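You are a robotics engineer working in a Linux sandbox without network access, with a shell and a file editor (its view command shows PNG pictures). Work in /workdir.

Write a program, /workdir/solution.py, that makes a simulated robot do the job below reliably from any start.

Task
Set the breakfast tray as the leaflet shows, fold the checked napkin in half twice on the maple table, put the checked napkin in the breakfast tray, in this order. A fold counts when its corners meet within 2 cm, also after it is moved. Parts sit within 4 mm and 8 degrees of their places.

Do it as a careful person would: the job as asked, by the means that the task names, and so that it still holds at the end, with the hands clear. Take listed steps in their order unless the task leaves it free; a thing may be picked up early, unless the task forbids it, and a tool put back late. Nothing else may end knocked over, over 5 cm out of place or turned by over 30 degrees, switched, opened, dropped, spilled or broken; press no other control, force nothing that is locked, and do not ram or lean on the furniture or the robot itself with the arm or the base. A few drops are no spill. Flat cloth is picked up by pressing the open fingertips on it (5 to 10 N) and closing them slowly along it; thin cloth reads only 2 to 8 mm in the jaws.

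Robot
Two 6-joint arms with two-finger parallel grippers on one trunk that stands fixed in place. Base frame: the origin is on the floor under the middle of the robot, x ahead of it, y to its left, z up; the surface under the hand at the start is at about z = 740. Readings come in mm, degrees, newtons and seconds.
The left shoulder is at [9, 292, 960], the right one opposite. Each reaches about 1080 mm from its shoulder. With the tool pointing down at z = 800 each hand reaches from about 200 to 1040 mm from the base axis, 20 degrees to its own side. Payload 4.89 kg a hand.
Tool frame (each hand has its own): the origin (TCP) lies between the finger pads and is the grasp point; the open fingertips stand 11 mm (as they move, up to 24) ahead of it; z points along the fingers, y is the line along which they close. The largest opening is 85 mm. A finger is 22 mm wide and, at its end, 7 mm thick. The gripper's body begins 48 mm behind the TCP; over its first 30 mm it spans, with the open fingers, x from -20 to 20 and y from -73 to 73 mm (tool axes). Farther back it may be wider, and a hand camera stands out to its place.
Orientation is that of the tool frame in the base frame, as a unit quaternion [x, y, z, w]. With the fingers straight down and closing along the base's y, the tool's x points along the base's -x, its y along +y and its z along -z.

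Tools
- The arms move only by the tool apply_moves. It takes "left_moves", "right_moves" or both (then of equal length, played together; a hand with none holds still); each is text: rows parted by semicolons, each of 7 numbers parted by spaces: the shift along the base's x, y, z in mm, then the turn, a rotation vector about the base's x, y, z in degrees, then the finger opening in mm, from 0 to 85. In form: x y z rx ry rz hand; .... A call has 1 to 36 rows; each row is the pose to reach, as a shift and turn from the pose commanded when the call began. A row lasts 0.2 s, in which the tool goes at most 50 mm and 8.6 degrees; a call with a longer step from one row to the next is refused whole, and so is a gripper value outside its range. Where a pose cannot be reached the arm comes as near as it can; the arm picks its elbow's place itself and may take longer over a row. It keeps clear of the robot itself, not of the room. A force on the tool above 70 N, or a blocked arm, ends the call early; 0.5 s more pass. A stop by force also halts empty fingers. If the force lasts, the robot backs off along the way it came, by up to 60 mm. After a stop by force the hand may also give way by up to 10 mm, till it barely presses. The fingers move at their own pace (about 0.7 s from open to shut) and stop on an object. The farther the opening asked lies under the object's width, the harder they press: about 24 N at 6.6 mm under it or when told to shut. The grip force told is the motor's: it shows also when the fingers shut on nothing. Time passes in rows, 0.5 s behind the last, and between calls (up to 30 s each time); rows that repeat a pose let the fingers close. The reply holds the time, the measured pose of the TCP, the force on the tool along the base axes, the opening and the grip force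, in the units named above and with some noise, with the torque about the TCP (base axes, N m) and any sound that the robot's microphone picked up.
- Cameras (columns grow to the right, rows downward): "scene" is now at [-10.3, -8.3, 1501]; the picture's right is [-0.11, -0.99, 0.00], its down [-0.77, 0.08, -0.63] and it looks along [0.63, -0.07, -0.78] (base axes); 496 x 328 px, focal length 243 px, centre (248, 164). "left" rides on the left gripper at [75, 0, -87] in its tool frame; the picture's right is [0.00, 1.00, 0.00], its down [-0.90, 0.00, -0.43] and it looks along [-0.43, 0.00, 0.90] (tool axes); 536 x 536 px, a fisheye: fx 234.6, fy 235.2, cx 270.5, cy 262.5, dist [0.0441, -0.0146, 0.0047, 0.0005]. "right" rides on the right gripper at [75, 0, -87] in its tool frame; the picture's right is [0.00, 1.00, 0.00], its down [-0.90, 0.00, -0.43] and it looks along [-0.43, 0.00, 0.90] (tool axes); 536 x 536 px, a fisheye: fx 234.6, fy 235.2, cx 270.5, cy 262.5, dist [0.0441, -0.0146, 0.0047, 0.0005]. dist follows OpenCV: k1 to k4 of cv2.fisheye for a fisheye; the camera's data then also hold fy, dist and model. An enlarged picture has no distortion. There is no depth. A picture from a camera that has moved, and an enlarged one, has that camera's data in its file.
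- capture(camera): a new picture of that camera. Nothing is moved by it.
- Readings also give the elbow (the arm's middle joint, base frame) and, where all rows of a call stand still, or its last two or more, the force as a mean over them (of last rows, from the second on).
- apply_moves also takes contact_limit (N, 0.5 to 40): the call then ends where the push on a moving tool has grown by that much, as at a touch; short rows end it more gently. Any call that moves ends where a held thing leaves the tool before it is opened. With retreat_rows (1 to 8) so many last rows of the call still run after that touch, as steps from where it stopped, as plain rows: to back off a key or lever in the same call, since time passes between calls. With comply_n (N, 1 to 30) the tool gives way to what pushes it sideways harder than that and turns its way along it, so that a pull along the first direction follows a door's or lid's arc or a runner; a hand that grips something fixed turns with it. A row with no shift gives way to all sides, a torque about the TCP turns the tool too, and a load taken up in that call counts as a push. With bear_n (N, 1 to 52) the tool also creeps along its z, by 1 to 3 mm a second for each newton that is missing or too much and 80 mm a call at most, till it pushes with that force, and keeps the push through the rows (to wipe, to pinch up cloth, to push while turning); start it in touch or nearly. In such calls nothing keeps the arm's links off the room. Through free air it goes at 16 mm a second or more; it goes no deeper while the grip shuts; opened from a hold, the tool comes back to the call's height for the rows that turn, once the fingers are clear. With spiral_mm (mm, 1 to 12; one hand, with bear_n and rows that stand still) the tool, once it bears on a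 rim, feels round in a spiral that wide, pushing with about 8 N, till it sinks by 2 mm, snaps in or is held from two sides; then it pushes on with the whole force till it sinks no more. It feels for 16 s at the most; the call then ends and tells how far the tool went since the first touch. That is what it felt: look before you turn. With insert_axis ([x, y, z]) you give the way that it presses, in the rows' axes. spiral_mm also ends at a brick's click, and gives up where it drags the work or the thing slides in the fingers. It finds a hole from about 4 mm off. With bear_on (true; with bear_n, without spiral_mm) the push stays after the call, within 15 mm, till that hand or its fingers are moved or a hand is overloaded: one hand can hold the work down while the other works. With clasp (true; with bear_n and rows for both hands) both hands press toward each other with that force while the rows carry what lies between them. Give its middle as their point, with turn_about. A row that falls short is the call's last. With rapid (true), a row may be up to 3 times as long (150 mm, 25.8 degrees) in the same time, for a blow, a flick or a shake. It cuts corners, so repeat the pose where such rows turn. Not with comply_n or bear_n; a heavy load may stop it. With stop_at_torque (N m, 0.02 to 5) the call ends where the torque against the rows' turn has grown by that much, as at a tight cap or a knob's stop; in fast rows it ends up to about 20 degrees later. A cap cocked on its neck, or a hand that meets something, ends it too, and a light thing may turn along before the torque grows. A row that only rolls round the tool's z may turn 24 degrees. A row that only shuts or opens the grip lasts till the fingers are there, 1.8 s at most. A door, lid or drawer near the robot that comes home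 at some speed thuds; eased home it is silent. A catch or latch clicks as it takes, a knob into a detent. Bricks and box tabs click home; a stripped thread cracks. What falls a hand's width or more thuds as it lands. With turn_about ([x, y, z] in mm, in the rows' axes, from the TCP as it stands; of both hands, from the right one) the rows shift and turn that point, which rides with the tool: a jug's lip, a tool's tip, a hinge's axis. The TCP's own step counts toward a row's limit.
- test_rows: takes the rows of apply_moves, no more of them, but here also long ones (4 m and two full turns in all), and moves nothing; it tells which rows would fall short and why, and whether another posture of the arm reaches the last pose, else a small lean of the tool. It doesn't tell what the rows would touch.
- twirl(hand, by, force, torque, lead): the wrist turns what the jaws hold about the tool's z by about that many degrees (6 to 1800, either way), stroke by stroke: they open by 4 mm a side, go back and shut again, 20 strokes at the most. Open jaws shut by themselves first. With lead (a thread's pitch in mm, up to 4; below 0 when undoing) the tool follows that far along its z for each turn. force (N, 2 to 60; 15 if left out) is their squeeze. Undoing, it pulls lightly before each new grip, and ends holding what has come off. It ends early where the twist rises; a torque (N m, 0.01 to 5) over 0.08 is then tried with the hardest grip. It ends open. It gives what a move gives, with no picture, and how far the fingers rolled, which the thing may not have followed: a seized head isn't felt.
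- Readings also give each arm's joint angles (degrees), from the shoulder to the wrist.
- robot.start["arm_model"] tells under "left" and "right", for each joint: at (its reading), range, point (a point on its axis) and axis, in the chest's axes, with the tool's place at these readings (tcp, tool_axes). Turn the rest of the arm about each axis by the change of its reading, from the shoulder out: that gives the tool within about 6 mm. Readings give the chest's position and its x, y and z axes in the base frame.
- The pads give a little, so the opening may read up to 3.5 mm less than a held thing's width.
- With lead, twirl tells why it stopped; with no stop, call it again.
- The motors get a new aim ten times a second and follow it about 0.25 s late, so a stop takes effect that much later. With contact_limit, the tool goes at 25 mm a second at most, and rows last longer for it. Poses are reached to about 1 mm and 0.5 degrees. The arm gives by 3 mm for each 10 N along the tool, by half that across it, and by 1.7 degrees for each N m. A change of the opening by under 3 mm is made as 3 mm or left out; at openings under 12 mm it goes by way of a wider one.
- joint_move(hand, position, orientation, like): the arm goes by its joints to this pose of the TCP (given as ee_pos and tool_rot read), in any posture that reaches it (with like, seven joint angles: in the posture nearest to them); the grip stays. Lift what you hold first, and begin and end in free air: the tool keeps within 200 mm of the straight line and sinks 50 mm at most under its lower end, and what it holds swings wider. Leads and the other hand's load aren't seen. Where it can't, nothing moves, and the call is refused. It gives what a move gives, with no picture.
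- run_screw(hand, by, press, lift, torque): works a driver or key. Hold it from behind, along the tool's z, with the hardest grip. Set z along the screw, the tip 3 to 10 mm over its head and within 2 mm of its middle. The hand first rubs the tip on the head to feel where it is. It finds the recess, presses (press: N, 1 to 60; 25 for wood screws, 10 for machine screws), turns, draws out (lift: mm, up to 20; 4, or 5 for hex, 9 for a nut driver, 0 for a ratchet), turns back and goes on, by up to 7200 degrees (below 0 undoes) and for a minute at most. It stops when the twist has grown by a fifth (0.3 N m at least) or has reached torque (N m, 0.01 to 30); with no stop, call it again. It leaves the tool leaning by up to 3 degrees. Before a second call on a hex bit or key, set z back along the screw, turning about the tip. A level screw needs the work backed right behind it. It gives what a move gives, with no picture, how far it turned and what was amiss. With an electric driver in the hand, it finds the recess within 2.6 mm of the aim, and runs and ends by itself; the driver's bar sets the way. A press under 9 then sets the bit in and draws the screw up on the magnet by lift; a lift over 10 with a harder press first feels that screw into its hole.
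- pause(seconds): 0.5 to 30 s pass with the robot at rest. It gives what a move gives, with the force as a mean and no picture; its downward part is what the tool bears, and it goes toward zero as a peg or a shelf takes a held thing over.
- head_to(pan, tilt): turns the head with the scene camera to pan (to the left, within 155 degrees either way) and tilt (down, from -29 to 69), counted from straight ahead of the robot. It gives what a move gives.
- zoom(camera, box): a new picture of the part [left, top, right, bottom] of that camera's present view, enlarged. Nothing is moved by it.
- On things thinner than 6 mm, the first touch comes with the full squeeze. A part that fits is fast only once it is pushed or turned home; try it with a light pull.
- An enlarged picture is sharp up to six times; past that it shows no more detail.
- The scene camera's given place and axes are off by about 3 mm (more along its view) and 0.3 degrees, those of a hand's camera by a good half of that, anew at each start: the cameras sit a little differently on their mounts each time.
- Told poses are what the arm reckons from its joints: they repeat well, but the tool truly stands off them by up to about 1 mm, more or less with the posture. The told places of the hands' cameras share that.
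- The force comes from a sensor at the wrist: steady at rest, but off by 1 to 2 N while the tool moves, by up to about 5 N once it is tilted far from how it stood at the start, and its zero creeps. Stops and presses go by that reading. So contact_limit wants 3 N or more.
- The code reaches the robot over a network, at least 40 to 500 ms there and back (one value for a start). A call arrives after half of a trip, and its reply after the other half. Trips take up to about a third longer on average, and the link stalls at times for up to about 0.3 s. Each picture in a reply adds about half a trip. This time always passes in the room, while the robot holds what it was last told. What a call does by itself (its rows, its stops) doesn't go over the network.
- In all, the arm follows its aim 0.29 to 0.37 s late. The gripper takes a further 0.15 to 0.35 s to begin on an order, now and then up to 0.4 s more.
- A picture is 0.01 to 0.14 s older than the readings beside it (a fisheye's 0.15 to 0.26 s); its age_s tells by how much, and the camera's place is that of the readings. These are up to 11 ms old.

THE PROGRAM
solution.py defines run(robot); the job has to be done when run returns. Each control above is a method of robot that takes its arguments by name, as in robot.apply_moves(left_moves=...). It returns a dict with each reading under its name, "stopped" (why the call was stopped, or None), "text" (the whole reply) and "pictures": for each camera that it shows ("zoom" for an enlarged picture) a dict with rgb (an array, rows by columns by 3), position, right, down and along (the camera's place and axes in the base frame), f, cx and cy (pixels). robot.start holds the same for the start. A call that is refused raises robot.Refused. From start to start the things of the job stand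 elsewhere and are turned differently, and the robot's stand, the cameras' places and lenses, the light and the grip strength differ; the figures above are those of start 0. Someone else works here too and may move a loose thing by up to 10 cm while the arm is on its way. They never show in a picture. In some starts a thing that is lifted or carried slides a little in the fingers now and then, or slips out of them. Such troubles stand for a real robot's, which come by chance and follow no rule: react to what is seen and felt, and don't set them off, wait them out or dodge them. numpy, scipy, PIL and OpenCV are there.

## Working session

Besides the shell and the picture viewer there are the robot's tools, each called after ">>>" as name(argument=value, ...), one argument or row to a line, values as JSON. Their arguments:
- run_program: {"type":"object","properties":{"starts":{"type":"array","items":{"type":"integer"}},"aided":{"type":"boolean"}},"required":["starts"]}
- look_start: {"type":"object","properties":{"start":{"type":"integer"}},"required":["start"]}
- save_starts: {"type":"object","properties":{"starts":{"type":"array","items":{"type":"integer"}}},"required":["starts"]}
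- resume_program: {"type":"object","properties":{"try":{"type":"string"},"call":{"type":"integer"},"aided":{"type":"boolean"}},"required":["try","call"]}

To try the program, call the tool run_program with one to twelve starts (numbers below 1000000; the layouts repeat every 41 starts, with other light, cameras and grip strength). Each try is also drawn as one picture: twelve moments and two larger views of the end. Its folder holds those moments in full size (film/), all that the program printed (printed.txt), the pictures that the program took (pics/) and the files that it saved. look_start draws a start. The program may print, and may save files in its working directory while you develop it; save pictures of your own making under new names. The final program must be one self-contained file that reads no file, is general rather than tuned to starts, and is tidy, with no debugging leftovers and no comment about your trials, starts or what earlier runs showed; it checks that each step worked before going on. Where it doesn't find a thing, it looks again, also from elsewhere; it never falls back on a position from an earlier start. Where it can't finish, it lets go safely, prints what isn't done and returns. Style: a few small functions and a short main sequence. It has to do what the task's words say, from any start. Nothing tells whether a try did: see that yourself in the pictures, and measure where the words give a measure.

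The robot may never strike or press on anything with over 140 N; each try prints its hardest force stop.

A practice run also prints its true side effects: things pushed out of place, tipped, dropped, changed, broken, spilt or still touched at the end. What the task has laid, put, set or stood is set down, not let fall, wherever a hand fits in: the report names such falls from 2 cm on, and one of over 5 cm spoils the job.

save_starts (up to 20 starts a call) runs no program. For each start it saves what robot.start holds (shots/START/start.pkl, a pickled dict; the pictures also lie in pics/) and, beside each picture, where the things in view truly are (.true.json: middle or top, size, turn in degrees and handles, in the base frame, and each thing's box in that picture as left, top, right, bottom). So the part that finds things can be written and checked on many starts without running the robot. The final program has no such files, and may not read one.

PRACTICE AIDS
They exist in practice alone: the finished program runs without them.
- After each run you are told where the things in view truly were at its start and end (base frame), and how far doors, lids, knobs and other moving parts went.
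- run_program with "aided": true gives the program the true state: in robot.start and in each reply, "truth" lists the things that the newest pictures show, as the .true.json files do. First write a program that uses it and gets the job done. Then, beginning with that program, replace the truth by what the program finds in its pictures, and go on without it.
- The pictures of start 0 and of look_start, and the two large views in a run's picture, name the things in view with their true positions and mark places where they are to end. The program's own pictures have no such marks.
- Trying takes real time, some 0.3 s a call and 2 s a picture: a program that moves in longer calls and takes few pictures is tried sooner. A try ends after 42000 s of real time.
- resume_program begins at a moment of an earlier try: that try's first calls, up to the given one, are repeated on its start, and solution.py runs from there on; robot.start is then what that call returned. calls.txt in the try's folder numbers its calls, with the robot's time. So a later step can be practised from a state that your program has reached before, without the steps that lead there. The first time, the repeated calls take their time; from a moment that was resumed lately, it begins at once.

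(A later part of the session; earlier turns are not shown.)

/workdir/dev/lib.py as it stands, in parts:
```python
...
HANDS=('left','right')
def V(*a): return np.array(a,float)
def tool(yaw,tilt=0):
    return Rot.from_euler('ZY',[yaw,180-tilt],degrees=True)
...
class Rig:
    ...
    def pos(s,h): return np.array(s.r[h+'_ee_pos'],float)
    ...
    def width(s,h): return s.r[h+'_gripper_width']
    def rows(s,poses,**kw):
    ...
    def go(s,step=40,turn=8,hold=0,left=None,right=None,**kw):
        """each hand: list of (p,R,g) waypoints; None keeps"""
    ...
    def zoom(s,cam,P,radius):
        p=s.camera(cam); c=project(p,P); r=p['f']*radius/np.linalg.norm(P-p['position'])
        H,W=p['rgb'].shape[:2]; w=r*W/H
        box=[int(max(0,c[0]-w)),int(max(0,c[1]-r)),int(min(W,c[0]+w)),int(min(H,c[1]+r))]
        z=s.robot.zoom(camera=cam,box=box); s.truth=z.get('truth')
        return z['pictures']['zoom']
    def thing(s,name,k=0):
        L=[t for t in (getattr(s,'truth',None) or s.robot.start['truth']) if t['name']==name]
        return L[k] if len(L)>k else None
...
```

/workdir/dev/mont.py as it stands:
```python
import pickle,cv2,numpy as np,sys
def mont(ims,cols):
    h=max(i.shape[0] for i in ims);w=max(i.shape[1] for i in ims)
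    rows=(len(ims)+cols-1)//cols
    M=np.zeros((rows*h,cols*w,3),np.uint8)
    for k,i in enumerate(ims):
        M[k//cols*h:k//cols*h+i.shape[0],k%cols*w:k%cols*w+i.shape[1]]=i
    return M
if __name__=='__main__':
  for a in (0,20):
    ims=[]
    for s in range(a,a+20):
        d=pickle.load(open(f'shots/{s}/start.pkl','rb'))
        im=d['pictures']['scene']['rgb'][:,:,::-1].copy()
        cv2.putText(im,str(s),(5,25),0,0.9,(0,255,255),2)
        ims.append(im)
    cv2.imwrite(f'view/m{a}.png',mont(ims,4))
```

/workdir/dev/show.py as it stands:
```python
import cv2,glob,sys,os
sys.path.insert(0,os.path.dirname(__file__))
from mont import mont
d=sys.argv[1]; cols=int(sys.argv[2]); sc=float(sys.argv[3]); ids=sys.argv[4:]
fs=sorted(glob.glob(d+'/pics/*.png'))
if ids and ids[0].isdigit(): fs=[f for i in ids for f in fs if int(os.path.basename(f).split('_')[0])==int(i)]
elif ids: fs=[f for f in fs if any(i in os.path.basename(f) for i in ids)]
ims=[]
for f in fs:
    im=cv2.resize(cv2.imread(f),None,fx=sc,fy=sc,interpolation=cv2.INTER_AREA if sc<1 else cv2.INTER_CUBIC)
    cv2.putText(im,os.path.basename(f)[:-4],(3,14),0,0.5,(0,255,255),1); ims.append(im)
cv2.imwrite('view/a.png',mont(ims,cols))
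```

>>> run_program(
  starts=[0,2,3,4,9,11],
  aided=true,
)

```text
start 0: the program ran to its end; ended at 31 s after 14 calls; force stops 0; side effects: none; picture: runs/005_start0/film.png
truly, at the start (base frame, mm): breakfast tray middle [704.0, -436.0, 751.0], turned -14.0 degrees; egg cup middle [717.0, 141.0, 766.0], turned -87.0 degrees; boiled egg middle [826.0, 148.0, 772.0], turned -87.0 degrees; egg cup middle [720.0, 61.0, 766.0], turned -87.0 degrees; boiled egg middle [830.0, 68.0, 772.0], turned -87.0 degrees; small salt shaker middle [635.0, 58.0, 772.0], turned -87.0 degrees; small pepper shaker middle [632.0, 137.0, 772.0], turned -87.0 degrees; checked napkin middle [800.0, -199.0, 763.0], its own corners [[850.0, -143.0, 749.0], [838.0, -255.0, 741.0], [856.0, -261.0, 741.0], [728.0, -199.0, 741.0]], 20% lying open; maple table top [722.0, -90.0, 740.0], turned -90.0 degrees; breakfast tray top [694.0, -474.0, 745.0], turned -14.0 degrees; grey side tray middle [737.0, 142.0, 749.0], turned -87.0 degrees
truly, at the end (base frame, mm): breakfast tray middle [704.0, -436.0, 751.0], turned -14.0 degrees; egg cup middle [717.0, 141.0, 766.0], turned -87.0 degrees; boiled egg middle [826.0, 148.0, 772.0], turned -87.0 degrees; egg cup middle [720.0, 61.0, 766.0], turned -87.0 degrees; boiled egg middle [830.0, 68.0, 772.0], turned -87.0 degrees; small salt shaker middle [635.0, 58.0, 772.0], turned -87.0 degrees; small pepper shaker middle [632.0, 137.0, 772.0], turned -87.0 degrees; checked napkin middle [480.0, 4.0, 761.0], its own corners [[488.0, 36.0, 741.0], [499.0, 33.0, 741.0], [544.0, 64.0, 741.0], [490.0, -134.0, 741.0]], 24% lying open; maple table top [722.0, -90.0, 740.0], turned -90.0 degrees; breakfast tray top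 [694.0, -474.0, 745.0], turned -14.0 degrees; teal t-shirt middle [705.0, 450.0, 777.0], its own corners (two of the hem, then the upper outer ends) [[623.0, 440.0, 746.0], [693.0, 454.0, 745.0], [752.0, 352.0, 745.0], [647.0, 524.0, 745.0]], the middle of its top edge [794.0, 424.0, 746.0], 20% lying open; small white wash tub middle [707.0, 435.0, 782.0], turned -90.0 degrees; grey side tray middle [737.0, 142.0, 749.0], turned -87.0 degrees
corner 2 [ 856. -261.  741.] -47.91083782616775
over t 3.4 real 13 stop  | r [740.3, -200.2, 900.2] F[-0.2, -0.1, 0.1] w85.2 g0.1
above t 6.4 real 32 stop  | r [846.5, -250.4, 800.4] F[-0.4, 0.0, -0.4] w35.6 g0.0
near t 7.4 real 42 stop  | r [846.3, -250.5, 767.9] F[0.3, 0.2, 0.0] w35.6 g0.0
touch t 8.5 real 58 stop stopped in row 1 ( | r [846.5, -250.0, 765.6] F[-0.4, 0.3, 1.5] w35.6 g0.2
shut t 14.2 real 151 stop  | r [847.0, -250.3, 766.9] F[-0.6, -1.0, 6.3] w4.0 g4.9
up t 19.9 real 236 stop  | l [522.1, 40.0, 980.4] F[1.1, 0.8, 0.2] w85.2 g0.1 | r [521.3, -240.2, 1177.2] F[0.4, -0.7, -0.5] w2.0 g24.0
{'name': 'checked napkin', 'centre': [490.0, -244.0, 1102.0], 'corners': [[480.0, -302.0, 1082.0], [546.0, -248.0, 1142.0], [519.0, -161.0, 1061.0], [433.0, -242.0, 1059.0]], 'top_z': 1186.0, 'own_corners': [[524.0, -204.0, 1046.0], [508.0, -223.0, 1114.0], [546.0, -248.0, 1142.0], [534.0, -270.0, 973.0]], 'lies_open': 0.11}
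laid t 27.0 real 351 stop  | r [521.2, 60.0, 772.7] F[-0.6, -0.4, 1.6] w2.0 g23.9
free t 30.3 real 389 stop  | r [481.3, -110.7, 997.2] F[-0.3, -0.1, 0.1] w85.2 g0.0
{'name': 'checked napkin', 'centre': [480.0, 4.0, 761.0], 'corners': [[490.0, -134.0, 741.0], [544.0, 64.0, 741.0], [475.0, 84.0, 763.0], [424.0, -98.0, 741.0]], 'top_z': 800.0, 'own_corners': [[488.0, 36.0, 741.0], [499.0, 33.0, 741.0], [544.0, 64.0, 741.0], [490.0, -134.0, 741.0]], 'lies_open': 0.24}
end t 30.3 real 392 stop  | r [481.3, -110.7, 997.2] F[-0.3, -0.1, 0.1] w85.2 g0.0

start 2: the program ran to its end; ended at 30 s after 14 calls; force stops 0; side effects: none; picture: runs/005_start2/film.png
truly, at the start (base frame, mm): breakfast tray middle [817.0, -522.0, 751.0], turned 79.0 degrees; egg cup middle [722.0, 178.0, 766.0], turned -89.0 degrees; boiled egg middle [832.0, 181.0, 772.0], turned -89.0 degrees; egg cup middle [723.0, 98.0, 766.0], turned -89.0 degrees; boiled egg middle [833.0, 101.0, 772.0], turned -89.0 degrees; small salt shaker middle [638.0, 96.0, 772.0], turned -89.0 degrees; small pepper shaker middle [637.0, 176.0, 772.0], turned -89.0 degrees; checked napkin middle [761.0, -177.0, 762.0], its own corners [[813.0, -115.0, 762.0], [802.0, -260.0, 741.0], [806.0, -260.0, 741.0], [689.0, -119.0, 741.0]], 21% lying open; maple table top [722.0, -40.0, 740.0], turned -90.0 degrees; breakfast tray top [855.0, -530.0, 745.0], turned 79.0 degrees; grey side tray middle [742.0, 178.0, 749.0], turned -89.0 degrees
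truly, at the end (base frame, mm): breakfast tray middle [817.0, -522.0, 751.0], turned 79.0 degrees; egg cup middle [722.0, 178.0, 766.0], turned -89.0 degrees; boiled egg middle [832.0, 181.0, 772.0], turned -89.0 degrees; egg cup middle [723.0, 98.0, 766.0], turned -89.0 degrees; boiled egg middle [833.0, 101.0, 772.0], turned -89.0 degrees; small salt shaker middle [638.0, 96.0, 772.0], turned -89.0 degrees; small pepper shaker middle [637.0, 176.0, 772.0], turned -89.0 degrees; checked napkin middle [475.0, 1.0, 752.0], its own corners [[541.0, -122.0, 741.0], [526.0, 128.0, 757.0], [536.0, 120.0, 760.0], [540.0, -117.0, 742.0]], 33% lying open; maple table top [722.0, -40.0, 740.0], turned -90.0 degrees; breakfast tray top [855.0, -530.0, 745.0], turned 79.0 degrees; teal t-shirt middle [705.0, 500.0, 777.0], its own corners (two of the hem, then the upper outer ends) [[623.0, 490.0, 746.0], [693.0, 504.0, 745.0], [752.0, 402.0, 745.0], [647.0, 574.0, 745.0]], the middle of its top edge [794.0, 474.0, 746.0], 20% lying open; small white wash tub middle [707.0, 485.0, 782.0], turned -90.0 degrees; grey side tray middle [742.0, 178.0, 749.0], turned -89.0 degrees
corner 2 [ 806. -260.  741.] -61.53483785734516
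over t 3.6 real 13 stop  | r [700.8, -177.5, 900.7] F[-0.4, -0.1, 0.3] w85.2 g0.0
above t 7.1 real 27 stop  | r [798.8, -247.1, 800.5] F[-0.3, 0.2, 0.4] w35.6 g0.0
near t 8.2 real 36 stop  | r [798.8, -247.2, 768.3] F[0.1, 0.0, 0.5] w35.6 g0.0
touch t 9.5 real 52 stop stopped in row 1 ( | r [799.3, -247.0, 764.8] F[-0.6, 0.0, 2.2] w35.6 g0.1
shut t 12.0 real 87 stop  | r [799.5, -246.9, 765.8] F[-0.5, 0.3, 4.4] w2.0 g39.7
up t 17.9 real 167 stop  | l [521.9, 90.1, 979.7] F[2.9, 1.7, -3.6] w85.2 g0.0 | r [521.8, -190.4, 1177.3] F[0.2, 0.3, -0.5] w2.0 g39.8
{'name': 'checked napkin', 'centre': [491.0, -197.0, 1048.0], 'corners': [[493.0, -260.0, 952.0], [543.0, -177.0, 1024.0], [487.0, -140.0, 985.0], [430.0, -216.0, 998.0]], 'top_z': 1185.0, 'own_corners': [[528.0, -145.0, 887.0], [529.0, -190.0, 1158.0], [537.0, -190.0, 1165.0], [532.0, -209.0, 966.0]], 'lies_open': 0.13}
laid t 26.1 real 272 stop  | r [521.7, 109.1, 771.4] F[-0.4, -0.2, 0.8] w2.0 g40.1
free t 29.5 real 296 stop  | r [481.6, -60.8, 996.8] F[-0.2, 0.4, 0.0] w84.8 g0.1
{'name': 'checked napkin', 'centre': [475.0, 1.0, 752.0], 'corners': [[395.0, -128.0, 741.0], [541.0, -122.0, 741.0], [536.0, 120.0, 760.0], [488.0, 118.0, 747.0]], 'top_z': 801.0, 'own_corners': [[541.0, -122.0, 741.0], [526.0, 128.0, 757.0], [536.0, 120.0, 760.0], [540.0, -117.0, 742.0]], 'lies_open': 0.33}
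end t 29.5 real 299 stop  | r [481.6, -60.8, 996.8] F[-0.2, 0.4, 0.0] w84.8 g0.1

start 3: the program ran to its end; ended at 32 s after 14 calls; force stops 0; side effects: none; picture: runs/005_start3/film.png
truly, at the start (base frame, mm): breakfast tray middle [852.0, -486.0, 751.0], turned -94.0 degrees; egg cup middle [714.0, 206.0, 766.0], turned -87.0 degrees; boiled egg middle [824.0, 214.0, 772.0], turned -87.0 degrees; egg cup middle [719.0, 126.0, 766.0], turned -87.0 degrees; boiled egg middle [829.0, 134.0, 772.0], turned -87.0 degrees; small salt shaker middle [634.0, 121.0, 772.0], turned -87.0 degrees; small pepper shaker middle [629.0, 201.0, 772.0], turned -87.0 degrees; checked napkin middle [672.0, -176.0, 761.0], its own corners [[764.0, -171.0, 743.0], [698.0, -241.0, 741.0], [706.0, -264.0, 748.0], [556.0, -110.0, 741.0]], 25% lying open; maple table top [722.0, -40.0, 740.0], turned -90.0 degrees; breakfast tray top [813.0, -483.0, 745.0], turned -94.0 degrees; grey side tray middle [734.0, 207.0, 749.0], turned -87.0 degrees
truly, at the end (base frame, mm): breakfast tray middle [852.0, -486.0, 751.0], turned -94.0 degrees; egg cup middle [714.0, 206.0, 766.0], turned -87.0 degrees; boiled egg middle [824.0, 214.0, 772.0], turned -87.0 degrees; egg cup middle [719.0, 126.0, 766.0], turned -87.0 degrees; boiled egg middle [829.0, 134.0, 772.0], turned -87.0 degrees; small salt shaker middle [634.0, 121.0, 772.0], turned -87.0 degrees; small pepper shaker middle [629.0, 201.0, 772.0], turned -87.0 degrees; checked napkin middle [671.0, -175.0, 760.0], its own corners [[764.0, -172.0, 743.0], [698.0, -241.0, 741.0], [706.0, -264.0, 748.0], [561.0, -99.0, 741.0]], 27% lying open; maple table top [722.0, -40.0, 740.0], turned -90.0 degrees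; breakfast tray top [813.0, -483.0, 745.0], turned -94.0 degrees; teal t-shirt middle [706.0, 499.0, 777.0], its own corners (two of the hem, then the upper outer ends) [[623.0, 490.0, 746.0], [693.0, 504.0, 745.0], [752.0, 402.0, 745.0], [647.0, 574.0, 745.0]], the middle of its top edge [794.0, 474.0, 746.0], 20% lying open; small white wash tub middle [707.0, 485.0, 782.0], turned -90.0 degrees; grey side tray middle [734.0, 207.0, 749.0], turned -87.0 degrees
corner 3 [ 556. -110.  741.] -29.638383688151322
over t 3.3 real 12 stop  | r [612.4, -176.5, 900.1] F[0.0, -0.5, 0.1] w85.1 g0.1
above t 5.7 real 24 stop  | r [568.4, -117.3, 800.2] F[0.4, -0.5, 0.7] w35.5 g0.1
near t 7.7 real 46 stop  | r [568.9, -116.7, 768.0] F[0.1, -0.1, 0.2] w35.5 g0.1
touch t 9.3 real 62 stop stopped in row 1 ( | r [569.1, -116.7, 765.0] F[0.5, -0.5, 1.4] w35.5 g0.4
shut t 11.5 real 91 stop  | r [568.9, -116.9, 765.7] F[1.0, -1.1, 4.5] w0.0 g27.2
up t 18.8 real 134 stop  | l [523.1, 90.4, 980.8] F[0.7, -1.3, -2.0] w85.1 g0.1 | r [521.6, -189.4, 1177.3] F[0.2, 0.1, -0.3] w0.0 g26.4
{'name': 'checked napkin', 'centre': [671.0, -175.0, 760.0], 'corners': [[706.0, -264.0, 748.0], [723.0, -121.0, 741.0], [561.0, -99.0, 741.0], [581.0, -194.0, 741.0]], 'top_z': 802.0, 'own_corners': [[764.0, -172.0, 743.0], [698.0, -241.0, 741.0], [706.0, -264.0, 748.0], [561.0, -99.0, 741.0]], 'lies_open': 0.27}
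laid t 26.9 real 169 stop  | r [521.7, 110.9, 772.3] F[-0.4, -0.5, 0.3] w0.0 g26.3
free t 30.6 real 182 stop  | r [482.2, -60.0, 997.2] F[-0.4, 0.4, -0.8] w85.1 g0.2
{'name': 'checked napkin', 'centre': [671.0, -175.0, 760.0], 'corners': [[706.0, -264.0, 748.0], [723.0, -121.0, 741.0], [561.0, -99.0, 741.0], [581.0, -194.0, 741.0]], 'top_z': 802.0, 'own_corners': [[764.0, -172.0, 743.0], [698.0, -241.0, 741.0], [706.0, -264.0, 748.0], [561.0, -99.0, 741.0]], 'lies_open': 0.27}
end t 30.6 real 188 stop  | r [482.2, -60.0, 997.2] F[-0.4, 0.4, -0.8] w85.1 g0.2

start 4: the program ran to its end; ended at 31 s after 14 calls; force stops 0; side effects: none; picture: runs/005_start4/film.png
truly, at the start (base frame, mm): breakfast tray middle [866.0, -555.0, 751.0], turned 88.0 degrees; egg cup middle [718.0, 153.0, 766.0], turned -91.0 degrees; boiled egg middle [828.0, 153.0, 772.0], turned -91.0 degrees; egg cup middle [717.0, 73.0, 766.0], turned -91.0 degrees; boiled egg middle [827.0, 73.0, 772.0], turned -91.0 degrees; small salt shaker middle [632.0, 74.0, 772.0], turned -91.0 degrees; small pepper shaker middle [633.0, 154.0, 772.0], turned -91.0 degrees; checked napkin middle [811.0, -218.0, 762.0], its own corners [[839.0, -160.0, 744.0], [849.0, -270.0, 741.0], [836.0, -302.0, 765.0], [739.0, -212.0, 744.0]], 21% lying open; maple table top [722.0, -90.0, 740.0], turned -90.0 degrees; breakfast tray top [905.0, -556.0, 745.0], turned 88.0 degrees; teal t-shirt middle [706.0, 449.0, 777.0], its own corners (two of the hem, then the upper outer ends) [[623.0, 440.0, 746.0], [693.0, 454.0, 745.0], [752.0, 352.0, 745.0], [647.0, 524.0, 745.0]], the middle of its top edge [794.0, 424.0, 746.0], 20% lying open; small white wash tub middle [707.0, 435.0, 782.0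], turned -90.0 degrees
truly, at the end (base frame, mm): breakfast tray middle [866.0, -555.0, 751.0], turned 88.0 degrees; egg cup middle [718.0, 153.0, 766.0], turned -91.0 degrees; boiled egg middle [828.0, 153.0, 772.0], turned -91.0 degrees; egg cup middle [717.0, 73.0, 766.0], turned -91.0 degrees; boiled egg middle [827.0, 73.0, 772.0], turned -91.0 degrees; small salt shaker middle [632.0, 74.0, 772.0], turned -91.0 degrees; small pepper shaker middle [633.0, 154.0, 772.0], turned -91.0 degrees; checked napkin middle [500.0, -73.0, 753.0], its own corners [[567.0, -162.0, 741.0], [499.0, -13.0, 750.0], [556.0, 52.0, 742.0], [544.0, -189.0, 741.0]], 34% lying open; maple table top [722.0, -90.0, 740.0], turned -90.0 degrees; breakfast tray top [905.0, -556.0, 745.0], turned 88.0 degrees; teal t-shirt middle [706.0, 449.0, 777.0], its own corners (two of the hem, then the upper outer ends) [[623.0, 440.0, 746.0], [693.0, 454.0, 745.0], [752.0, 352.0, 745.0], [647.0, 524.0, 745.0]], the middle of its top edge [794.0, 424.0, 746.0], 20% lying open; small white wash tub middle [707.0, 435.0, 782.0], turned -90.0 degrees; grey side tray middle [738.0, 153.0, 749.0], turned -91.0 degrees
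corner 2 [ 836. -302.  765.] -73.42599224309102
over t 3.0 real 11 stop  | r [751.3, -218.0, 900.6] F[-0.2, -0.2, -0.5] w85.2 g0.0
above t 7.3 real 30 stop  | r [832.4, -287.9, 799.8] F[-0.2, -0.1, -0.5] w35.6 g0.0
near t 8.6 real 41 stop  | r [832.4, -288.3, 767.4] F[-0.2, -0.1, -0.8] w35.6 g0.1
touch t 10.0 real 58 stop stopped in row 1 ( | r [832.4, -288.0, 763.9] F[-0.5, 0.1, 1.0] w35.6 g0.3
shut t 12.4 real 89 stop  | r [832.3, -288.2, 764.9] F[-1.1, 0.3, 5.5] w1.6 g22.5
up t 18.6 real 167 stop  | l [521.9, 40.1, 980.2] F[1.4, 4.5, 2.3] w85.2 g0.0 | r [521.4, -240.1, 1176.1] F[-0.1, -0.2, -0.6] w1.6 g22.7
{'name': 'checked napkin', 'centre': [496.0, -233.0, 1031.0], 'corners': [[456.0, -262.0, 888.0], [545.0, -248.0, 1126.0], [550.0, -195.0, 918.0], [455.0, -198.0, 993.0]], 'top_z': 1168.0, 'own_corners': [[538.0, -187.0, 895.0], [502.0, -253.0, 1128.0], [547.0, -219.0, 1146.0], [511.0, -245.0, 887.0]], 'lies_open': 0.09}
laid t 26.5 real 252 stop  | r [521.8, 60.4, 770.8] F[-0.2, -0.5, 0.2] w1.2 g22.6
free t 29.9 real 275 stop  | r [481.6, -110.5, 996.3] F[0.3, -0.4, -0.2] w85.2 g0.0
{'name': 'checked napkin', 'centre': [500.0, -73.0, 753.0], 'corners': [[461.0, -199.0, 751.0], [561.0, -189.0, 741.0], [556.0, 52.0, 742.0], [464.0, 32.0, 750.0]], 'top_z': 786.0, 'own_corners': [[567.0, -162.0, 741.0], [499.0, -13.0, 750.0], [556.0, 52.0, 742.0], [544.0, -189.0, 741.0]], 'lies_open': 0.34}
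end t 29.9 real 280 stop  | r [481.6, -110.5, 996.3] F[0.3, -0.4, -0.2] w85.2 g0.0

start 9: the program ran to its end; ended at 34 s after 14 calls; force stops 0; side effects: none; picture: runs/005_start9/film.png
truly, at the start (base frame, mm): breakfast tray middle [733.0, -459.0, 751.0], turned -94.0 degrees; egg cup middle [718.0, 161.0, 766.0], turned -90.0 degrees; boiled egg middle [828.0, 163.0, 772.0], turned -90.0 degrees; egg cup middle [719.0, 81.0, 766.0], turned -90.0 degrees; boiled egg middle [829.0, 83.0, 772.0], turned -90.0 degrees; small salt shaker middle [634.0, 81.0, 772.0], turned -90.0 degrees; small pepper shaker middle [633.0, 161.0, 772.0], turned -90.0 degrees; checked napkin middle [753.0, -158.0, 761.0], its own corners [[817.0, -106.0, 741.0], [792.0, -219.0, 741.0], [754.0, -272.0, 751.0], [666.0, -86.0, 741.0]], 29% lying open; maple table top [722.0, -90.0, 740.0], turned -90.0 degrees; breakfast tray top [694.0, -456.0, 745.0], turned -94.0 degrees; grey side tray middle [738.0, 161.0, 749.0], turned -90.0 degrees; small white wash tub middle [707.0, 435.0, 782.0], turned -90.0 degrees; teal t-shirt middle [705.0, 450.0, 777.0], its own corners (two of the hem, then the upper outer ends) [[623.0, 440.0, 746.0], [693.0, 454.0, 745.0], [752.0, 352.0, 745.0], [647.0, 524.0, 745.0]], the middle of its top edge [794.0, 424.0, 746.0], 20% lying open
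truly, at the end (base frame, mm): breakfast tray middle [733.0, -459.0, 751.0], turned -94.0 degrees; egg cup middle [718.0, 161.0, 766.0], turned -90.0 degrees; boiled egg middle [828.0, 163.0, 772.0], turned -90.0 degrees; egg cup middle [719.0, 81.0, 766.0], turned -90.0 degrees; boiled egg middle [829.0, 83.0, 772.0], turned -90.0 degrees; small salt shaker middle [634.0, 81.0, 772.0], turned -90.0 degrees; small pepper shaker middle [633.0, 161.0, 772.0], turned -90.0 degrees; checked napkin middle [485.0, -101.0, 747.0], its own corners [[500.0, -166.0, 741.0], [479.0, -175.0, 743.0], [533.0, 68.0, 763.0], [489.0, -191.0, 749.0]], 32% lying open; maple table top [722.0, -90.0, 740.0], turned -90.0 degrees; breakfast tray top [694.0, -456.0, 745.0], turned -94.0 degrees; teal t-shirt middle [705.0, 450.0, 777.0], its own corners (two of the hem, then the upper outer ends) [[623.0, 440.0, 746.0], [693.0, 454.0, 745.0], [752.0, 352.0, 745.0], [647.0, 524.0, 745.0]], the middle of its top edge [794.0, 424.0, 746.0], 20% lying open; small white wash tub middle [707.0, 435.0, 782.0], turned -90.0 degrees; grey side tray middle [738.0, 161.0, 749.0], turned -90.0 degrees
corner 2 [ 754. -272.  751.] -89.49741833327897
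over t 3.3 real 13 stop  | r [693.1, -159.2, 900.9] F[0.2, -0.2, 0.3] w85.3 g0.0
above t 7.5 real 32 stop  | r [754.2, -259.0, 800.7] F[0.1, -0.6, 0.2] w34.8 g0.1
near t 9.5 real 48 stop  | r [754.4, -257.8, 768.3] F[0.0, -0.4, 0.3] w34.8 g0.0
touch t 11.2 real 66 stop stopped in row 1 ( | r [754.8, -258.0, 764.6] F[-0.3, 0.0, 1.4] w34.8 g0.5
shut t 13.4 real 97 stop  | r [754.4, -257.7, 765.7] F[0.3, -0.8, 6.2] w1.7 g40.8
up t 20.1 real 181 stop  | l [521.9, 40.3, 979.8] F[-1.5, -1.2, 0.1] w85.3 g0.0 | r [522.2, -240.1, 1176.9] F[0.2, -0.1, 0.0] w1.7 g40.7
{'name': 'checked napkin', 'centre': [492.0, -240.0, 985.0], 'corners': [[476.0, -290.0, 902.0], [550.0, -247.0, 917.0], [496.0, -182.0, 800.0], [427.0, -247.0, 879.0]], 'top_z': 1166.0, 'own_corners': [[496.0, -182.0, 800.0], [515.0, -249.0, 918.0], [523.0, -240.0, 1166.0], [550.0, -247.0, 917.0]], 'lies_open': 0.11}
laid t 28.6 real 287 stop  | r [522.0, 60.5, 772.7] F[-0.1, -0.7, 0.4] w1.7 g40.6
free t 32.2 real 322 stop  | r [481.4, -110.1, 997.5] F[0.2, 0.0, -0.3] w85.3 g0.0
{'name': 'checked napkin', 'centre': [485.0, -101.0, 747.0], 'corners': [[407.0, -180.0, 751.0], [544.0, -216.0, 756.0], [533.0, 68.0, 763.0], [489.0, 56.0, 741.0]], 'top_z': 775.0, 'own_corners': [[500.0, -166.0, 741.0], [479.0, -175.0, 743.0], [533.0, 68.0, 763.0], [489.0, -191.0, 749.0]], 'lies_open': 0.32}
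end t 32.2 real 329 stop  | r [481.4, -110.1, 997.5] F[0.2, 0.0, -0.3] w85.3 g0.0

start 11: the program ran to its end; ended at 30 s after 14 calls; force stops 0; side effects: none; picture: runs/005_start11/film.png
truly, at the start (base frame, mm): breakfast tray middle [806.0, -638.0, 751.0], turned 89.0 degrees; egg cup middle [764.0, 35.0, 766.0], turned -92.0 degrees; boiled egg middle [874.0, 32.0, 772.0], turned -92.0 degrees; egg cup middle [761.0, -45.0, 766.0], turned -92.0 degrees; boiled egg middle [871.0, -48.0, 772.0], turned -92.0 degrees; small salt shaker middle [676.0, -42.0, 772.0], turned -92.0 degrees; small pepper shaker middle [679.0, 38.0, 772.0], turned -92.0 degrees; checked napkin middle [797.0, -260.0, 762.0], its own corners [[848.0, -210.0, 741.0], [825.0, -326.0, 743.0], [836.0, -344.0, 741.0], [732.0, -249.0, 741.0]], 22% lying open; maple table top [772.0, -190.0, 740.0], turned -90.0 degrees; breakfast tray top [845.0, -638.0, 745.0], turned 89.0 degrees; grey side tray middle [784.0, 34.0, 749.0], turned -92.0 degrees
truly, at the end (base frame, mm): breakfast tray middle [806.0, -638.0, 751.0], turned 89.0 degrees; egg cup middle [764.0, 35.0, 766.0], turned -92.0 degrees; boiled egg middle [874.0, 32.0, 772.0], turned -92.0 degrees; egg cup middle [761.0, -45.0, 766.0], turned -92.0 degrees; boiled egg middle [871.0, -48.0, 772.0], turned -92.0 degrees; small salt shaker middle [676.0, -42.0, 772.0], turned -92.0 degrees; small pepper shaker middle [679.0, 38.0, 772.0], turned -92.0 degrees; checked napkin middle [535.0, -198.0, 748.0], its own corners [[523.0, -259.0, 741.0], [533.0, -307.0, 751.0], [583.0, -29.0, 752.0], [535.0, -263.0, 756.0]], 32% lying open; maple table top [772.0, -190.0, 740.0], turned -90.0 degrees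; breakfast tray top [845.0, -638.0, 745.0], turned 89.0 degrees; teal t-shirt middle [756.0, 349.0, 777.0], its own corners (two of the hem, then the upper outer ends) [[673.0, 340.0, 746.0], [743.0, 354.0, 745.0], [802.0, 252.0, 745.0], [697.0, 424.0, 745.0]], the middle of its top edge [844.0, 323.0, 746.0], 20% lying open; small white wash tub middle [757.0, 335.0, 782.0], turned -90.0 degrees; grey side tray middle [784.0, 34.0, 749.0], turned -92.0 degrees
corner 2 [ 836. -344.  741.] -65.09523119190482
over t 3.2 real 12 stop  | r [736.2, -260.9, 900.7] F[-0.5, -0.2, 0.0] w85.1 g0.0
above t 6.2 real 26 stop  | r [830.1, -332.5, 800.1] F[-0.3, -0.5, -0.3] w34.8 g0.0
near t 8.2 real 47 stop  | r [829.8, -330.9, 768.2] F[0.3, -0.4, 0.6] w34.8 g0.1
touch t 9.6 real 63 stop stopped in row 1 ( | r [830.2, -330.7, 764.2] F[-0.6, 0.0, 1.2] w34.8 g0.4
shut t 11.7 real 93 stop  | r [830.2, -330.8, 765.3] F[-1.2, -0.9, 5.8] w2.0 g32.9
up t 18.6 real 178 stop  | l [572.2, -60.7, 980.2] F[-1.1, -0.4, 0.8] w85.1 g0.1 | r [572.4, -340.2, 1176.5] F[-0.1, 0.2, -0.6] w2.0 g32.8
{'name': 'checked napkin', 'centre': [542.0, -342.0, 993.0], 'corners': [[541.0, -399.0, 904.0], [585.0, -299.0, 866.0], [520.0, -276.0, 812.0], [479.0, -355.0, 901.0]], 'top_z': 1183.0, 'own_corners': [[520.0, -276.0, 812.0], [561.0, -364.0, 899.0], [586.0, -340.0, 1160.0], [599.0, -367.0, 956.0]], 'lies_open': 0.12}
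laid t 26.4 real 275 stop  | r [572.3, -40.5, 771.5] F[-0.7, -0.9, 0.5] w2.0 g32.8
free t 29.9 real 301 stop  | r [531.8, -210.0, 997.0] F[-0.8, -0.1, 0.1] w84.7 g0.1
{'name': 'checked napkin', 'centre': [535.0, -198.0, 748.0], 'corners': [[484.0, -300.0, 741.0], [609.0, -295.0, 756.0], [583.0, -29.0, 752.0], [534.0, -31.0, 760.0]], 'top_z': 767.0, 'own_corners': [[523.0, -259.0, 741.0], [533.0, -307.0, 751.0], [583.0, -29.0, 752.0], [535.0, -263.0, 756.0]], 'lies_open': 0.32}
end t 29.9 real 305 stop  | r [531.8, -210.0, 997.0] F[-0.8, -0.1, 0.1] w84.7 g0.1
```

```bash
cd /workdir; ls runs
```

```text
003_start0
003_start1
003_start4
004_start0
005_start0
005_start11
005_start2
005_start3
005_start4
005_start9
```

```bash
cd /workdir; cat > dev/multi.py <<'E'
import cv2,glob,sys,os,re
sys.path.insert(0,os.path.dirname(__file__))
from mont import mont
# usage: multi.py RUNNO size idx idx ... ; rows = starts, columns = picture index (after start pictures)
run=sys.argv[1]; S=int(sys.argv[2]); idx=[int(i) for i in sys.argv[3:]]
ims=[]
for d in sorted(glob.glob(f'runs/{run}_*'),key=lambda d:int(re.findall(r'\d+',d)[-1])):
    fs=[f for f in sorted(glob.glob(d+'/pics/*.png')) if '/000_' not in f]
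    for i in idx:
        try: im=cv2.imread(fs[i])
        except IndexError: ims.append(ims[-1]*0); continue
        k=S/max(im.shape[:2]); im=cv2.resize(im,None,fx=k,fy=k,interpolation=cv2.INTER_AREA)
        cv2.putText(im,d.split('start')[-1]+':'+os.path.basename(fs[i])[:-4],(3,14),0,0.5,(0,255,255),1); ims.append(im)
cols=len(idx)*max(1,(1900//S)//len(idx))
cv2.imwrite('view/a.png',mont(ims,cols))
E
python3 dev/multi.py 005 330 0 1 2 3 4 5
```

```text
(no output)
```

View /workdir/view/a.png

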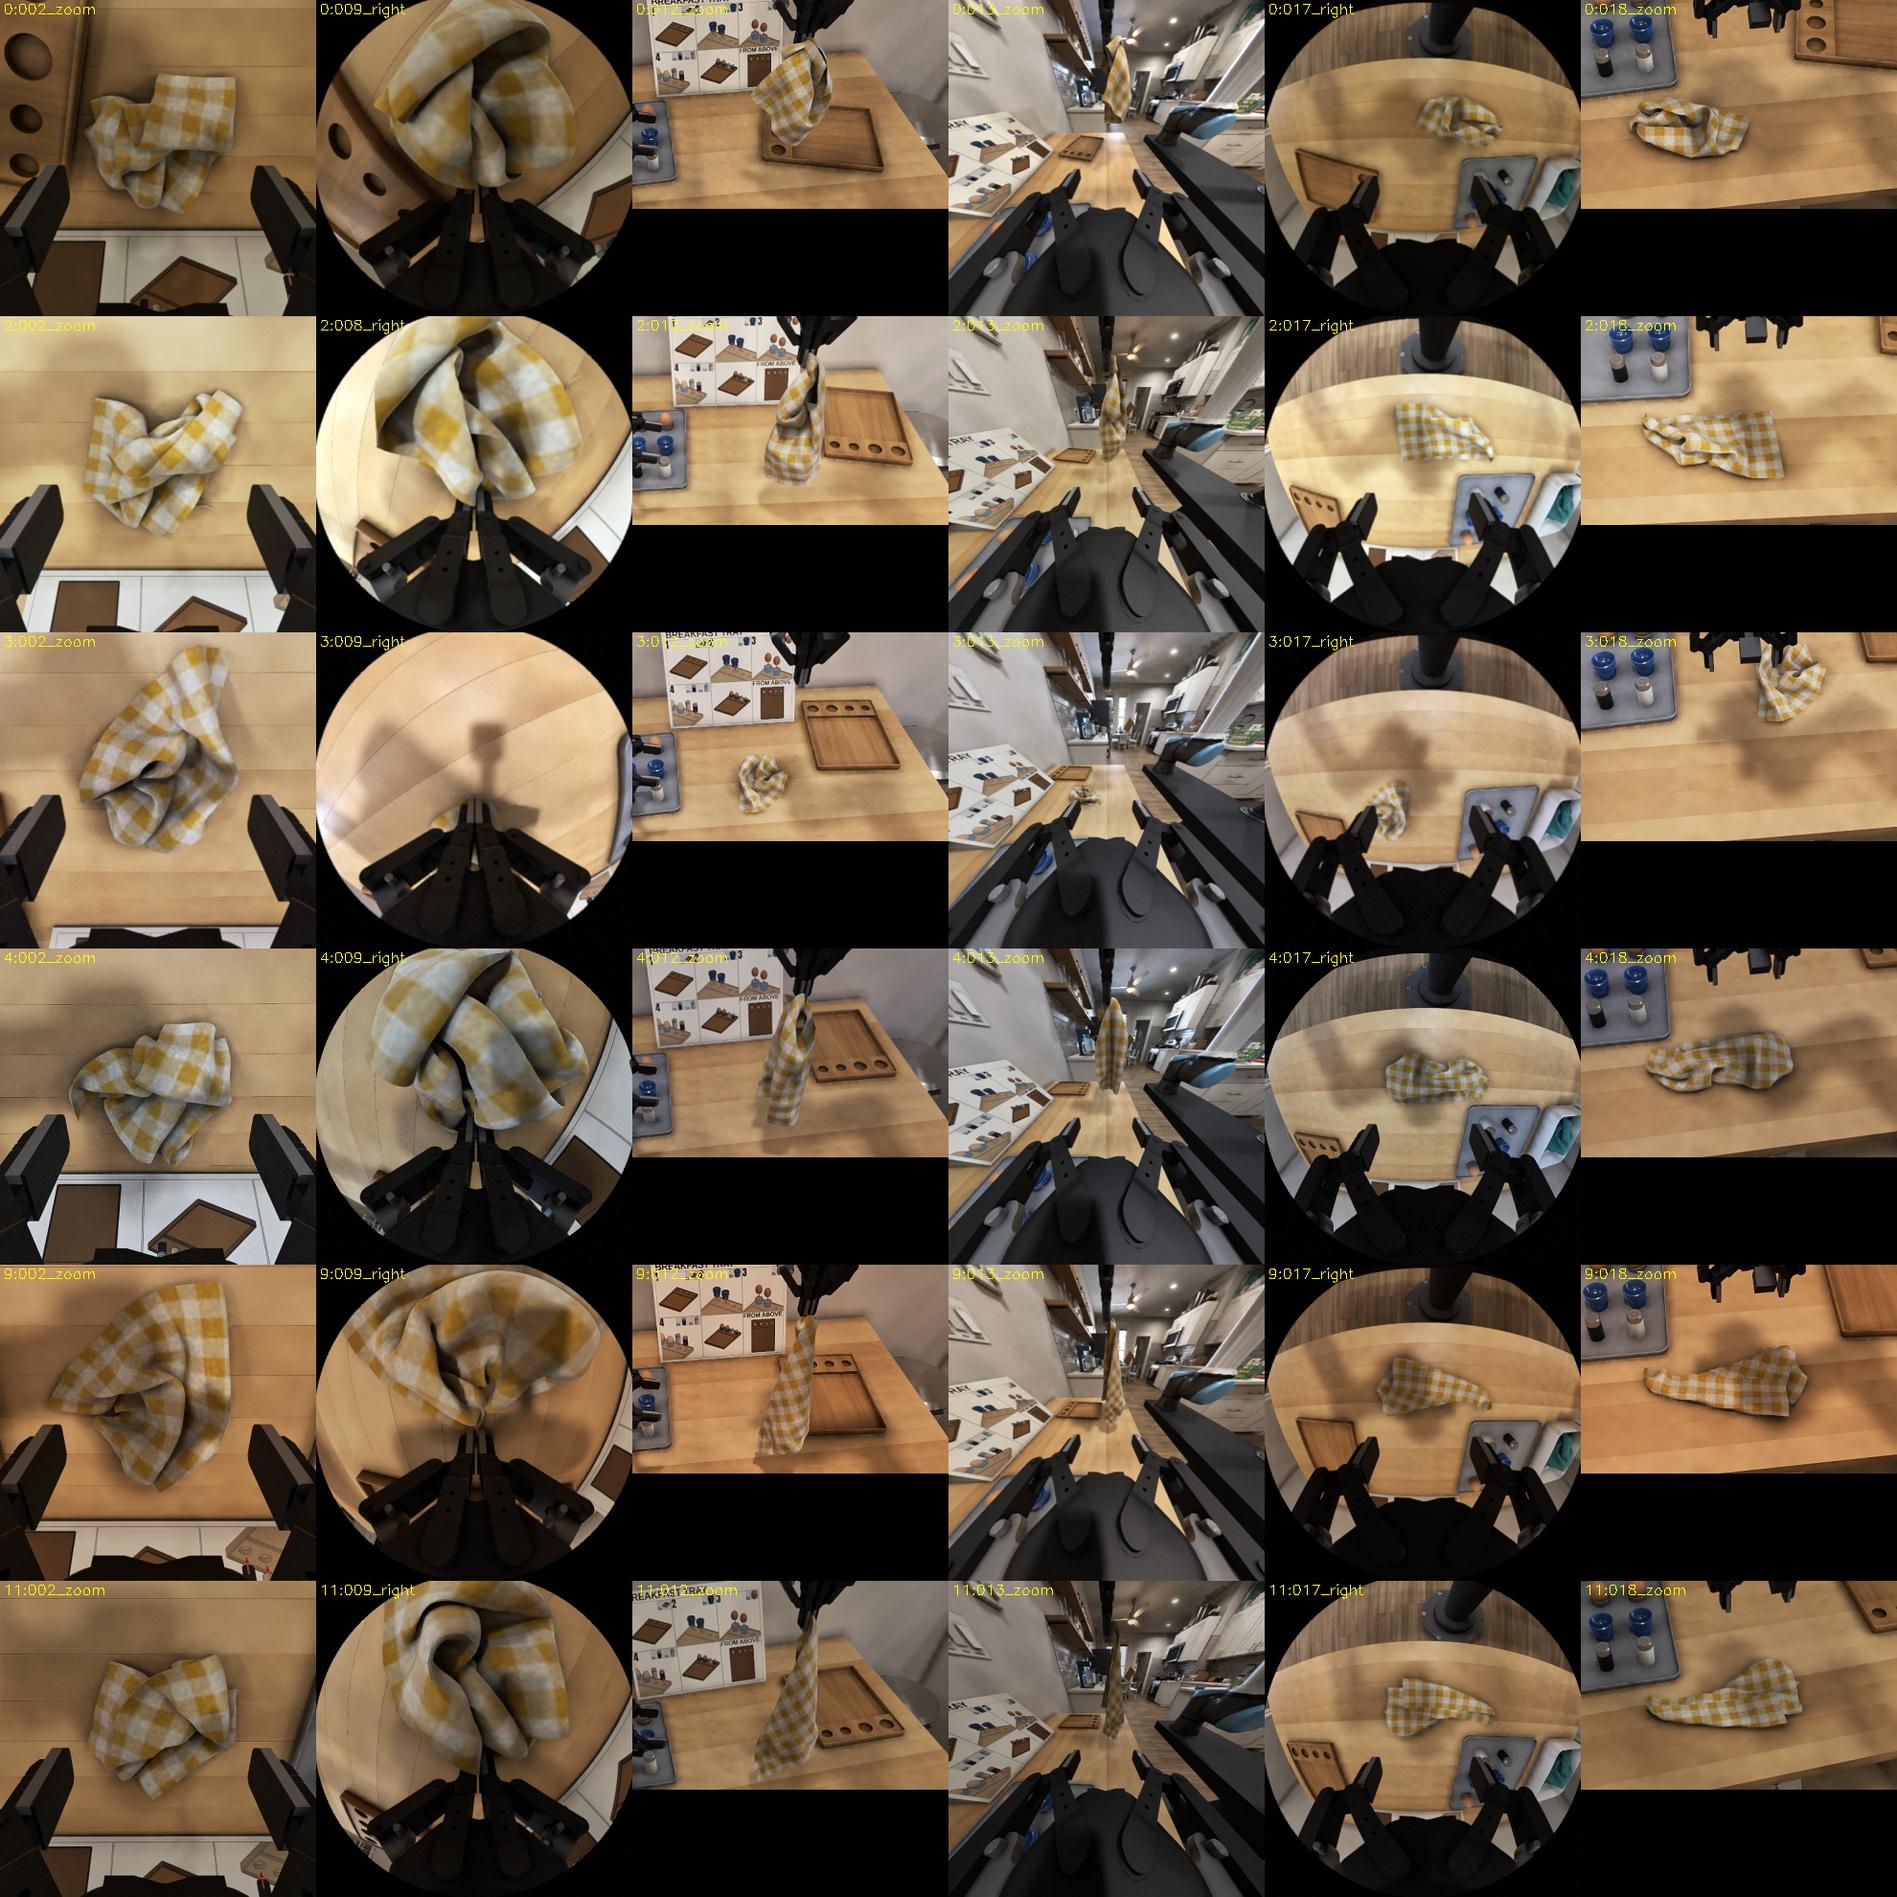

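```bash
cd /workdir
cat > dev/e3.py <<'E'
LOG=[]
def note(g,tag):
    N=g.thing('checked napkin'); LOG.append((tag,g.r['time_s'],N,{h:(g.pos(h),g.width(h)) for h in HANDS})); pickle.dump(LOG,open('log.pkl','wb')); return N
def near_yaw(yaw,h,P):
    mid=np.degrees(np.arctan2(P[1]-(420 if h=='left' else -420),P[0]-60))
    return (yaw-mid+90)%180-90+mid
def pinch(g,h,P,yaw,w=40,F=7):
    R=tool(near_yaw(yaw,h,P))
    g.go(**{h:[(V(P[0],P[1],830),R,w),(V(P[0],P[1],772),)]},step=[45,30])
    g.go(**{h:(V(P[0],P[1],750),)},contact_limit=4)
    p,R=g.cmd[h]
    g.rows({h:[(p,R,w)]*3+[(p+V(0,0,0.02*(k%2)),R,x) for k,x in enumerate(np.arange(w-5,-1,-5))]},bear_n=F)
def run(robot):
    g=Rig(robot); var=int(abs(g.pos('left')[0]*10))%2
    N=g.thing('checked napkin'); tb=g.thing('maple table')['top']; X=tb[0]-390+135; Y=tb[1]-60
    g.go(left=(V(450,420,1000),))
    held=None; out=[]
    for it in range(3):
        c=V(*N['centre']); C=np.array(N['own_corners']); d=C[:,:2]-c[:2]
        k=np.argmax(np.linalg.norm(d,axis=1)+0.5*(C[:,2]-740)) if held is None else np.argmax(np.linalg.norm(C[:,:2]-held[:2],axis=1))
        u=d[k]/np.linalg.norm(d[k]); a=np.degrees(np.arctan2(u[1],u[0]))
        pinch(g,'right',C[k]-np.r_[u,0]*(28 if var else 24),a+90*var); w0=g.width('right')
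        s=1 if C[k][1]<Y else -1
        g.go(right=[(g.pos('right')+V(0,0,200),),(V(X,Y-s*330,1170),tool(near_yaw(0 if var else 90,'right',V(X,Y,0))))],hold=1)
        g.zoom('scene',g.pos('right')-V(0,0,170),230); N=note(g,'hang'); L=g.pos('right')[2]-np.array(N['own_corners'])[:,2]
        w1=g.width('right')
        g.go(right=(V(X,Y+s*190,772),),step=40); held=g.pos('right')
        g.go(right=[(None,None,40),(held+V(0,0,70),),(V(X+75,Y,1060),tool(0),85)])
        g.zoom('right',V(X,Y,740),270); N=note(g,'laid')
        print(var,it,'k',k,'w',w0,w1,'hang',L.round(),'open',N['lies_open'],'t',g.r['time_s'],round(time.time()-g.t0))
E
cat dev/lib.py dev/e3.py > solution.py
```

```text
(no output)
```

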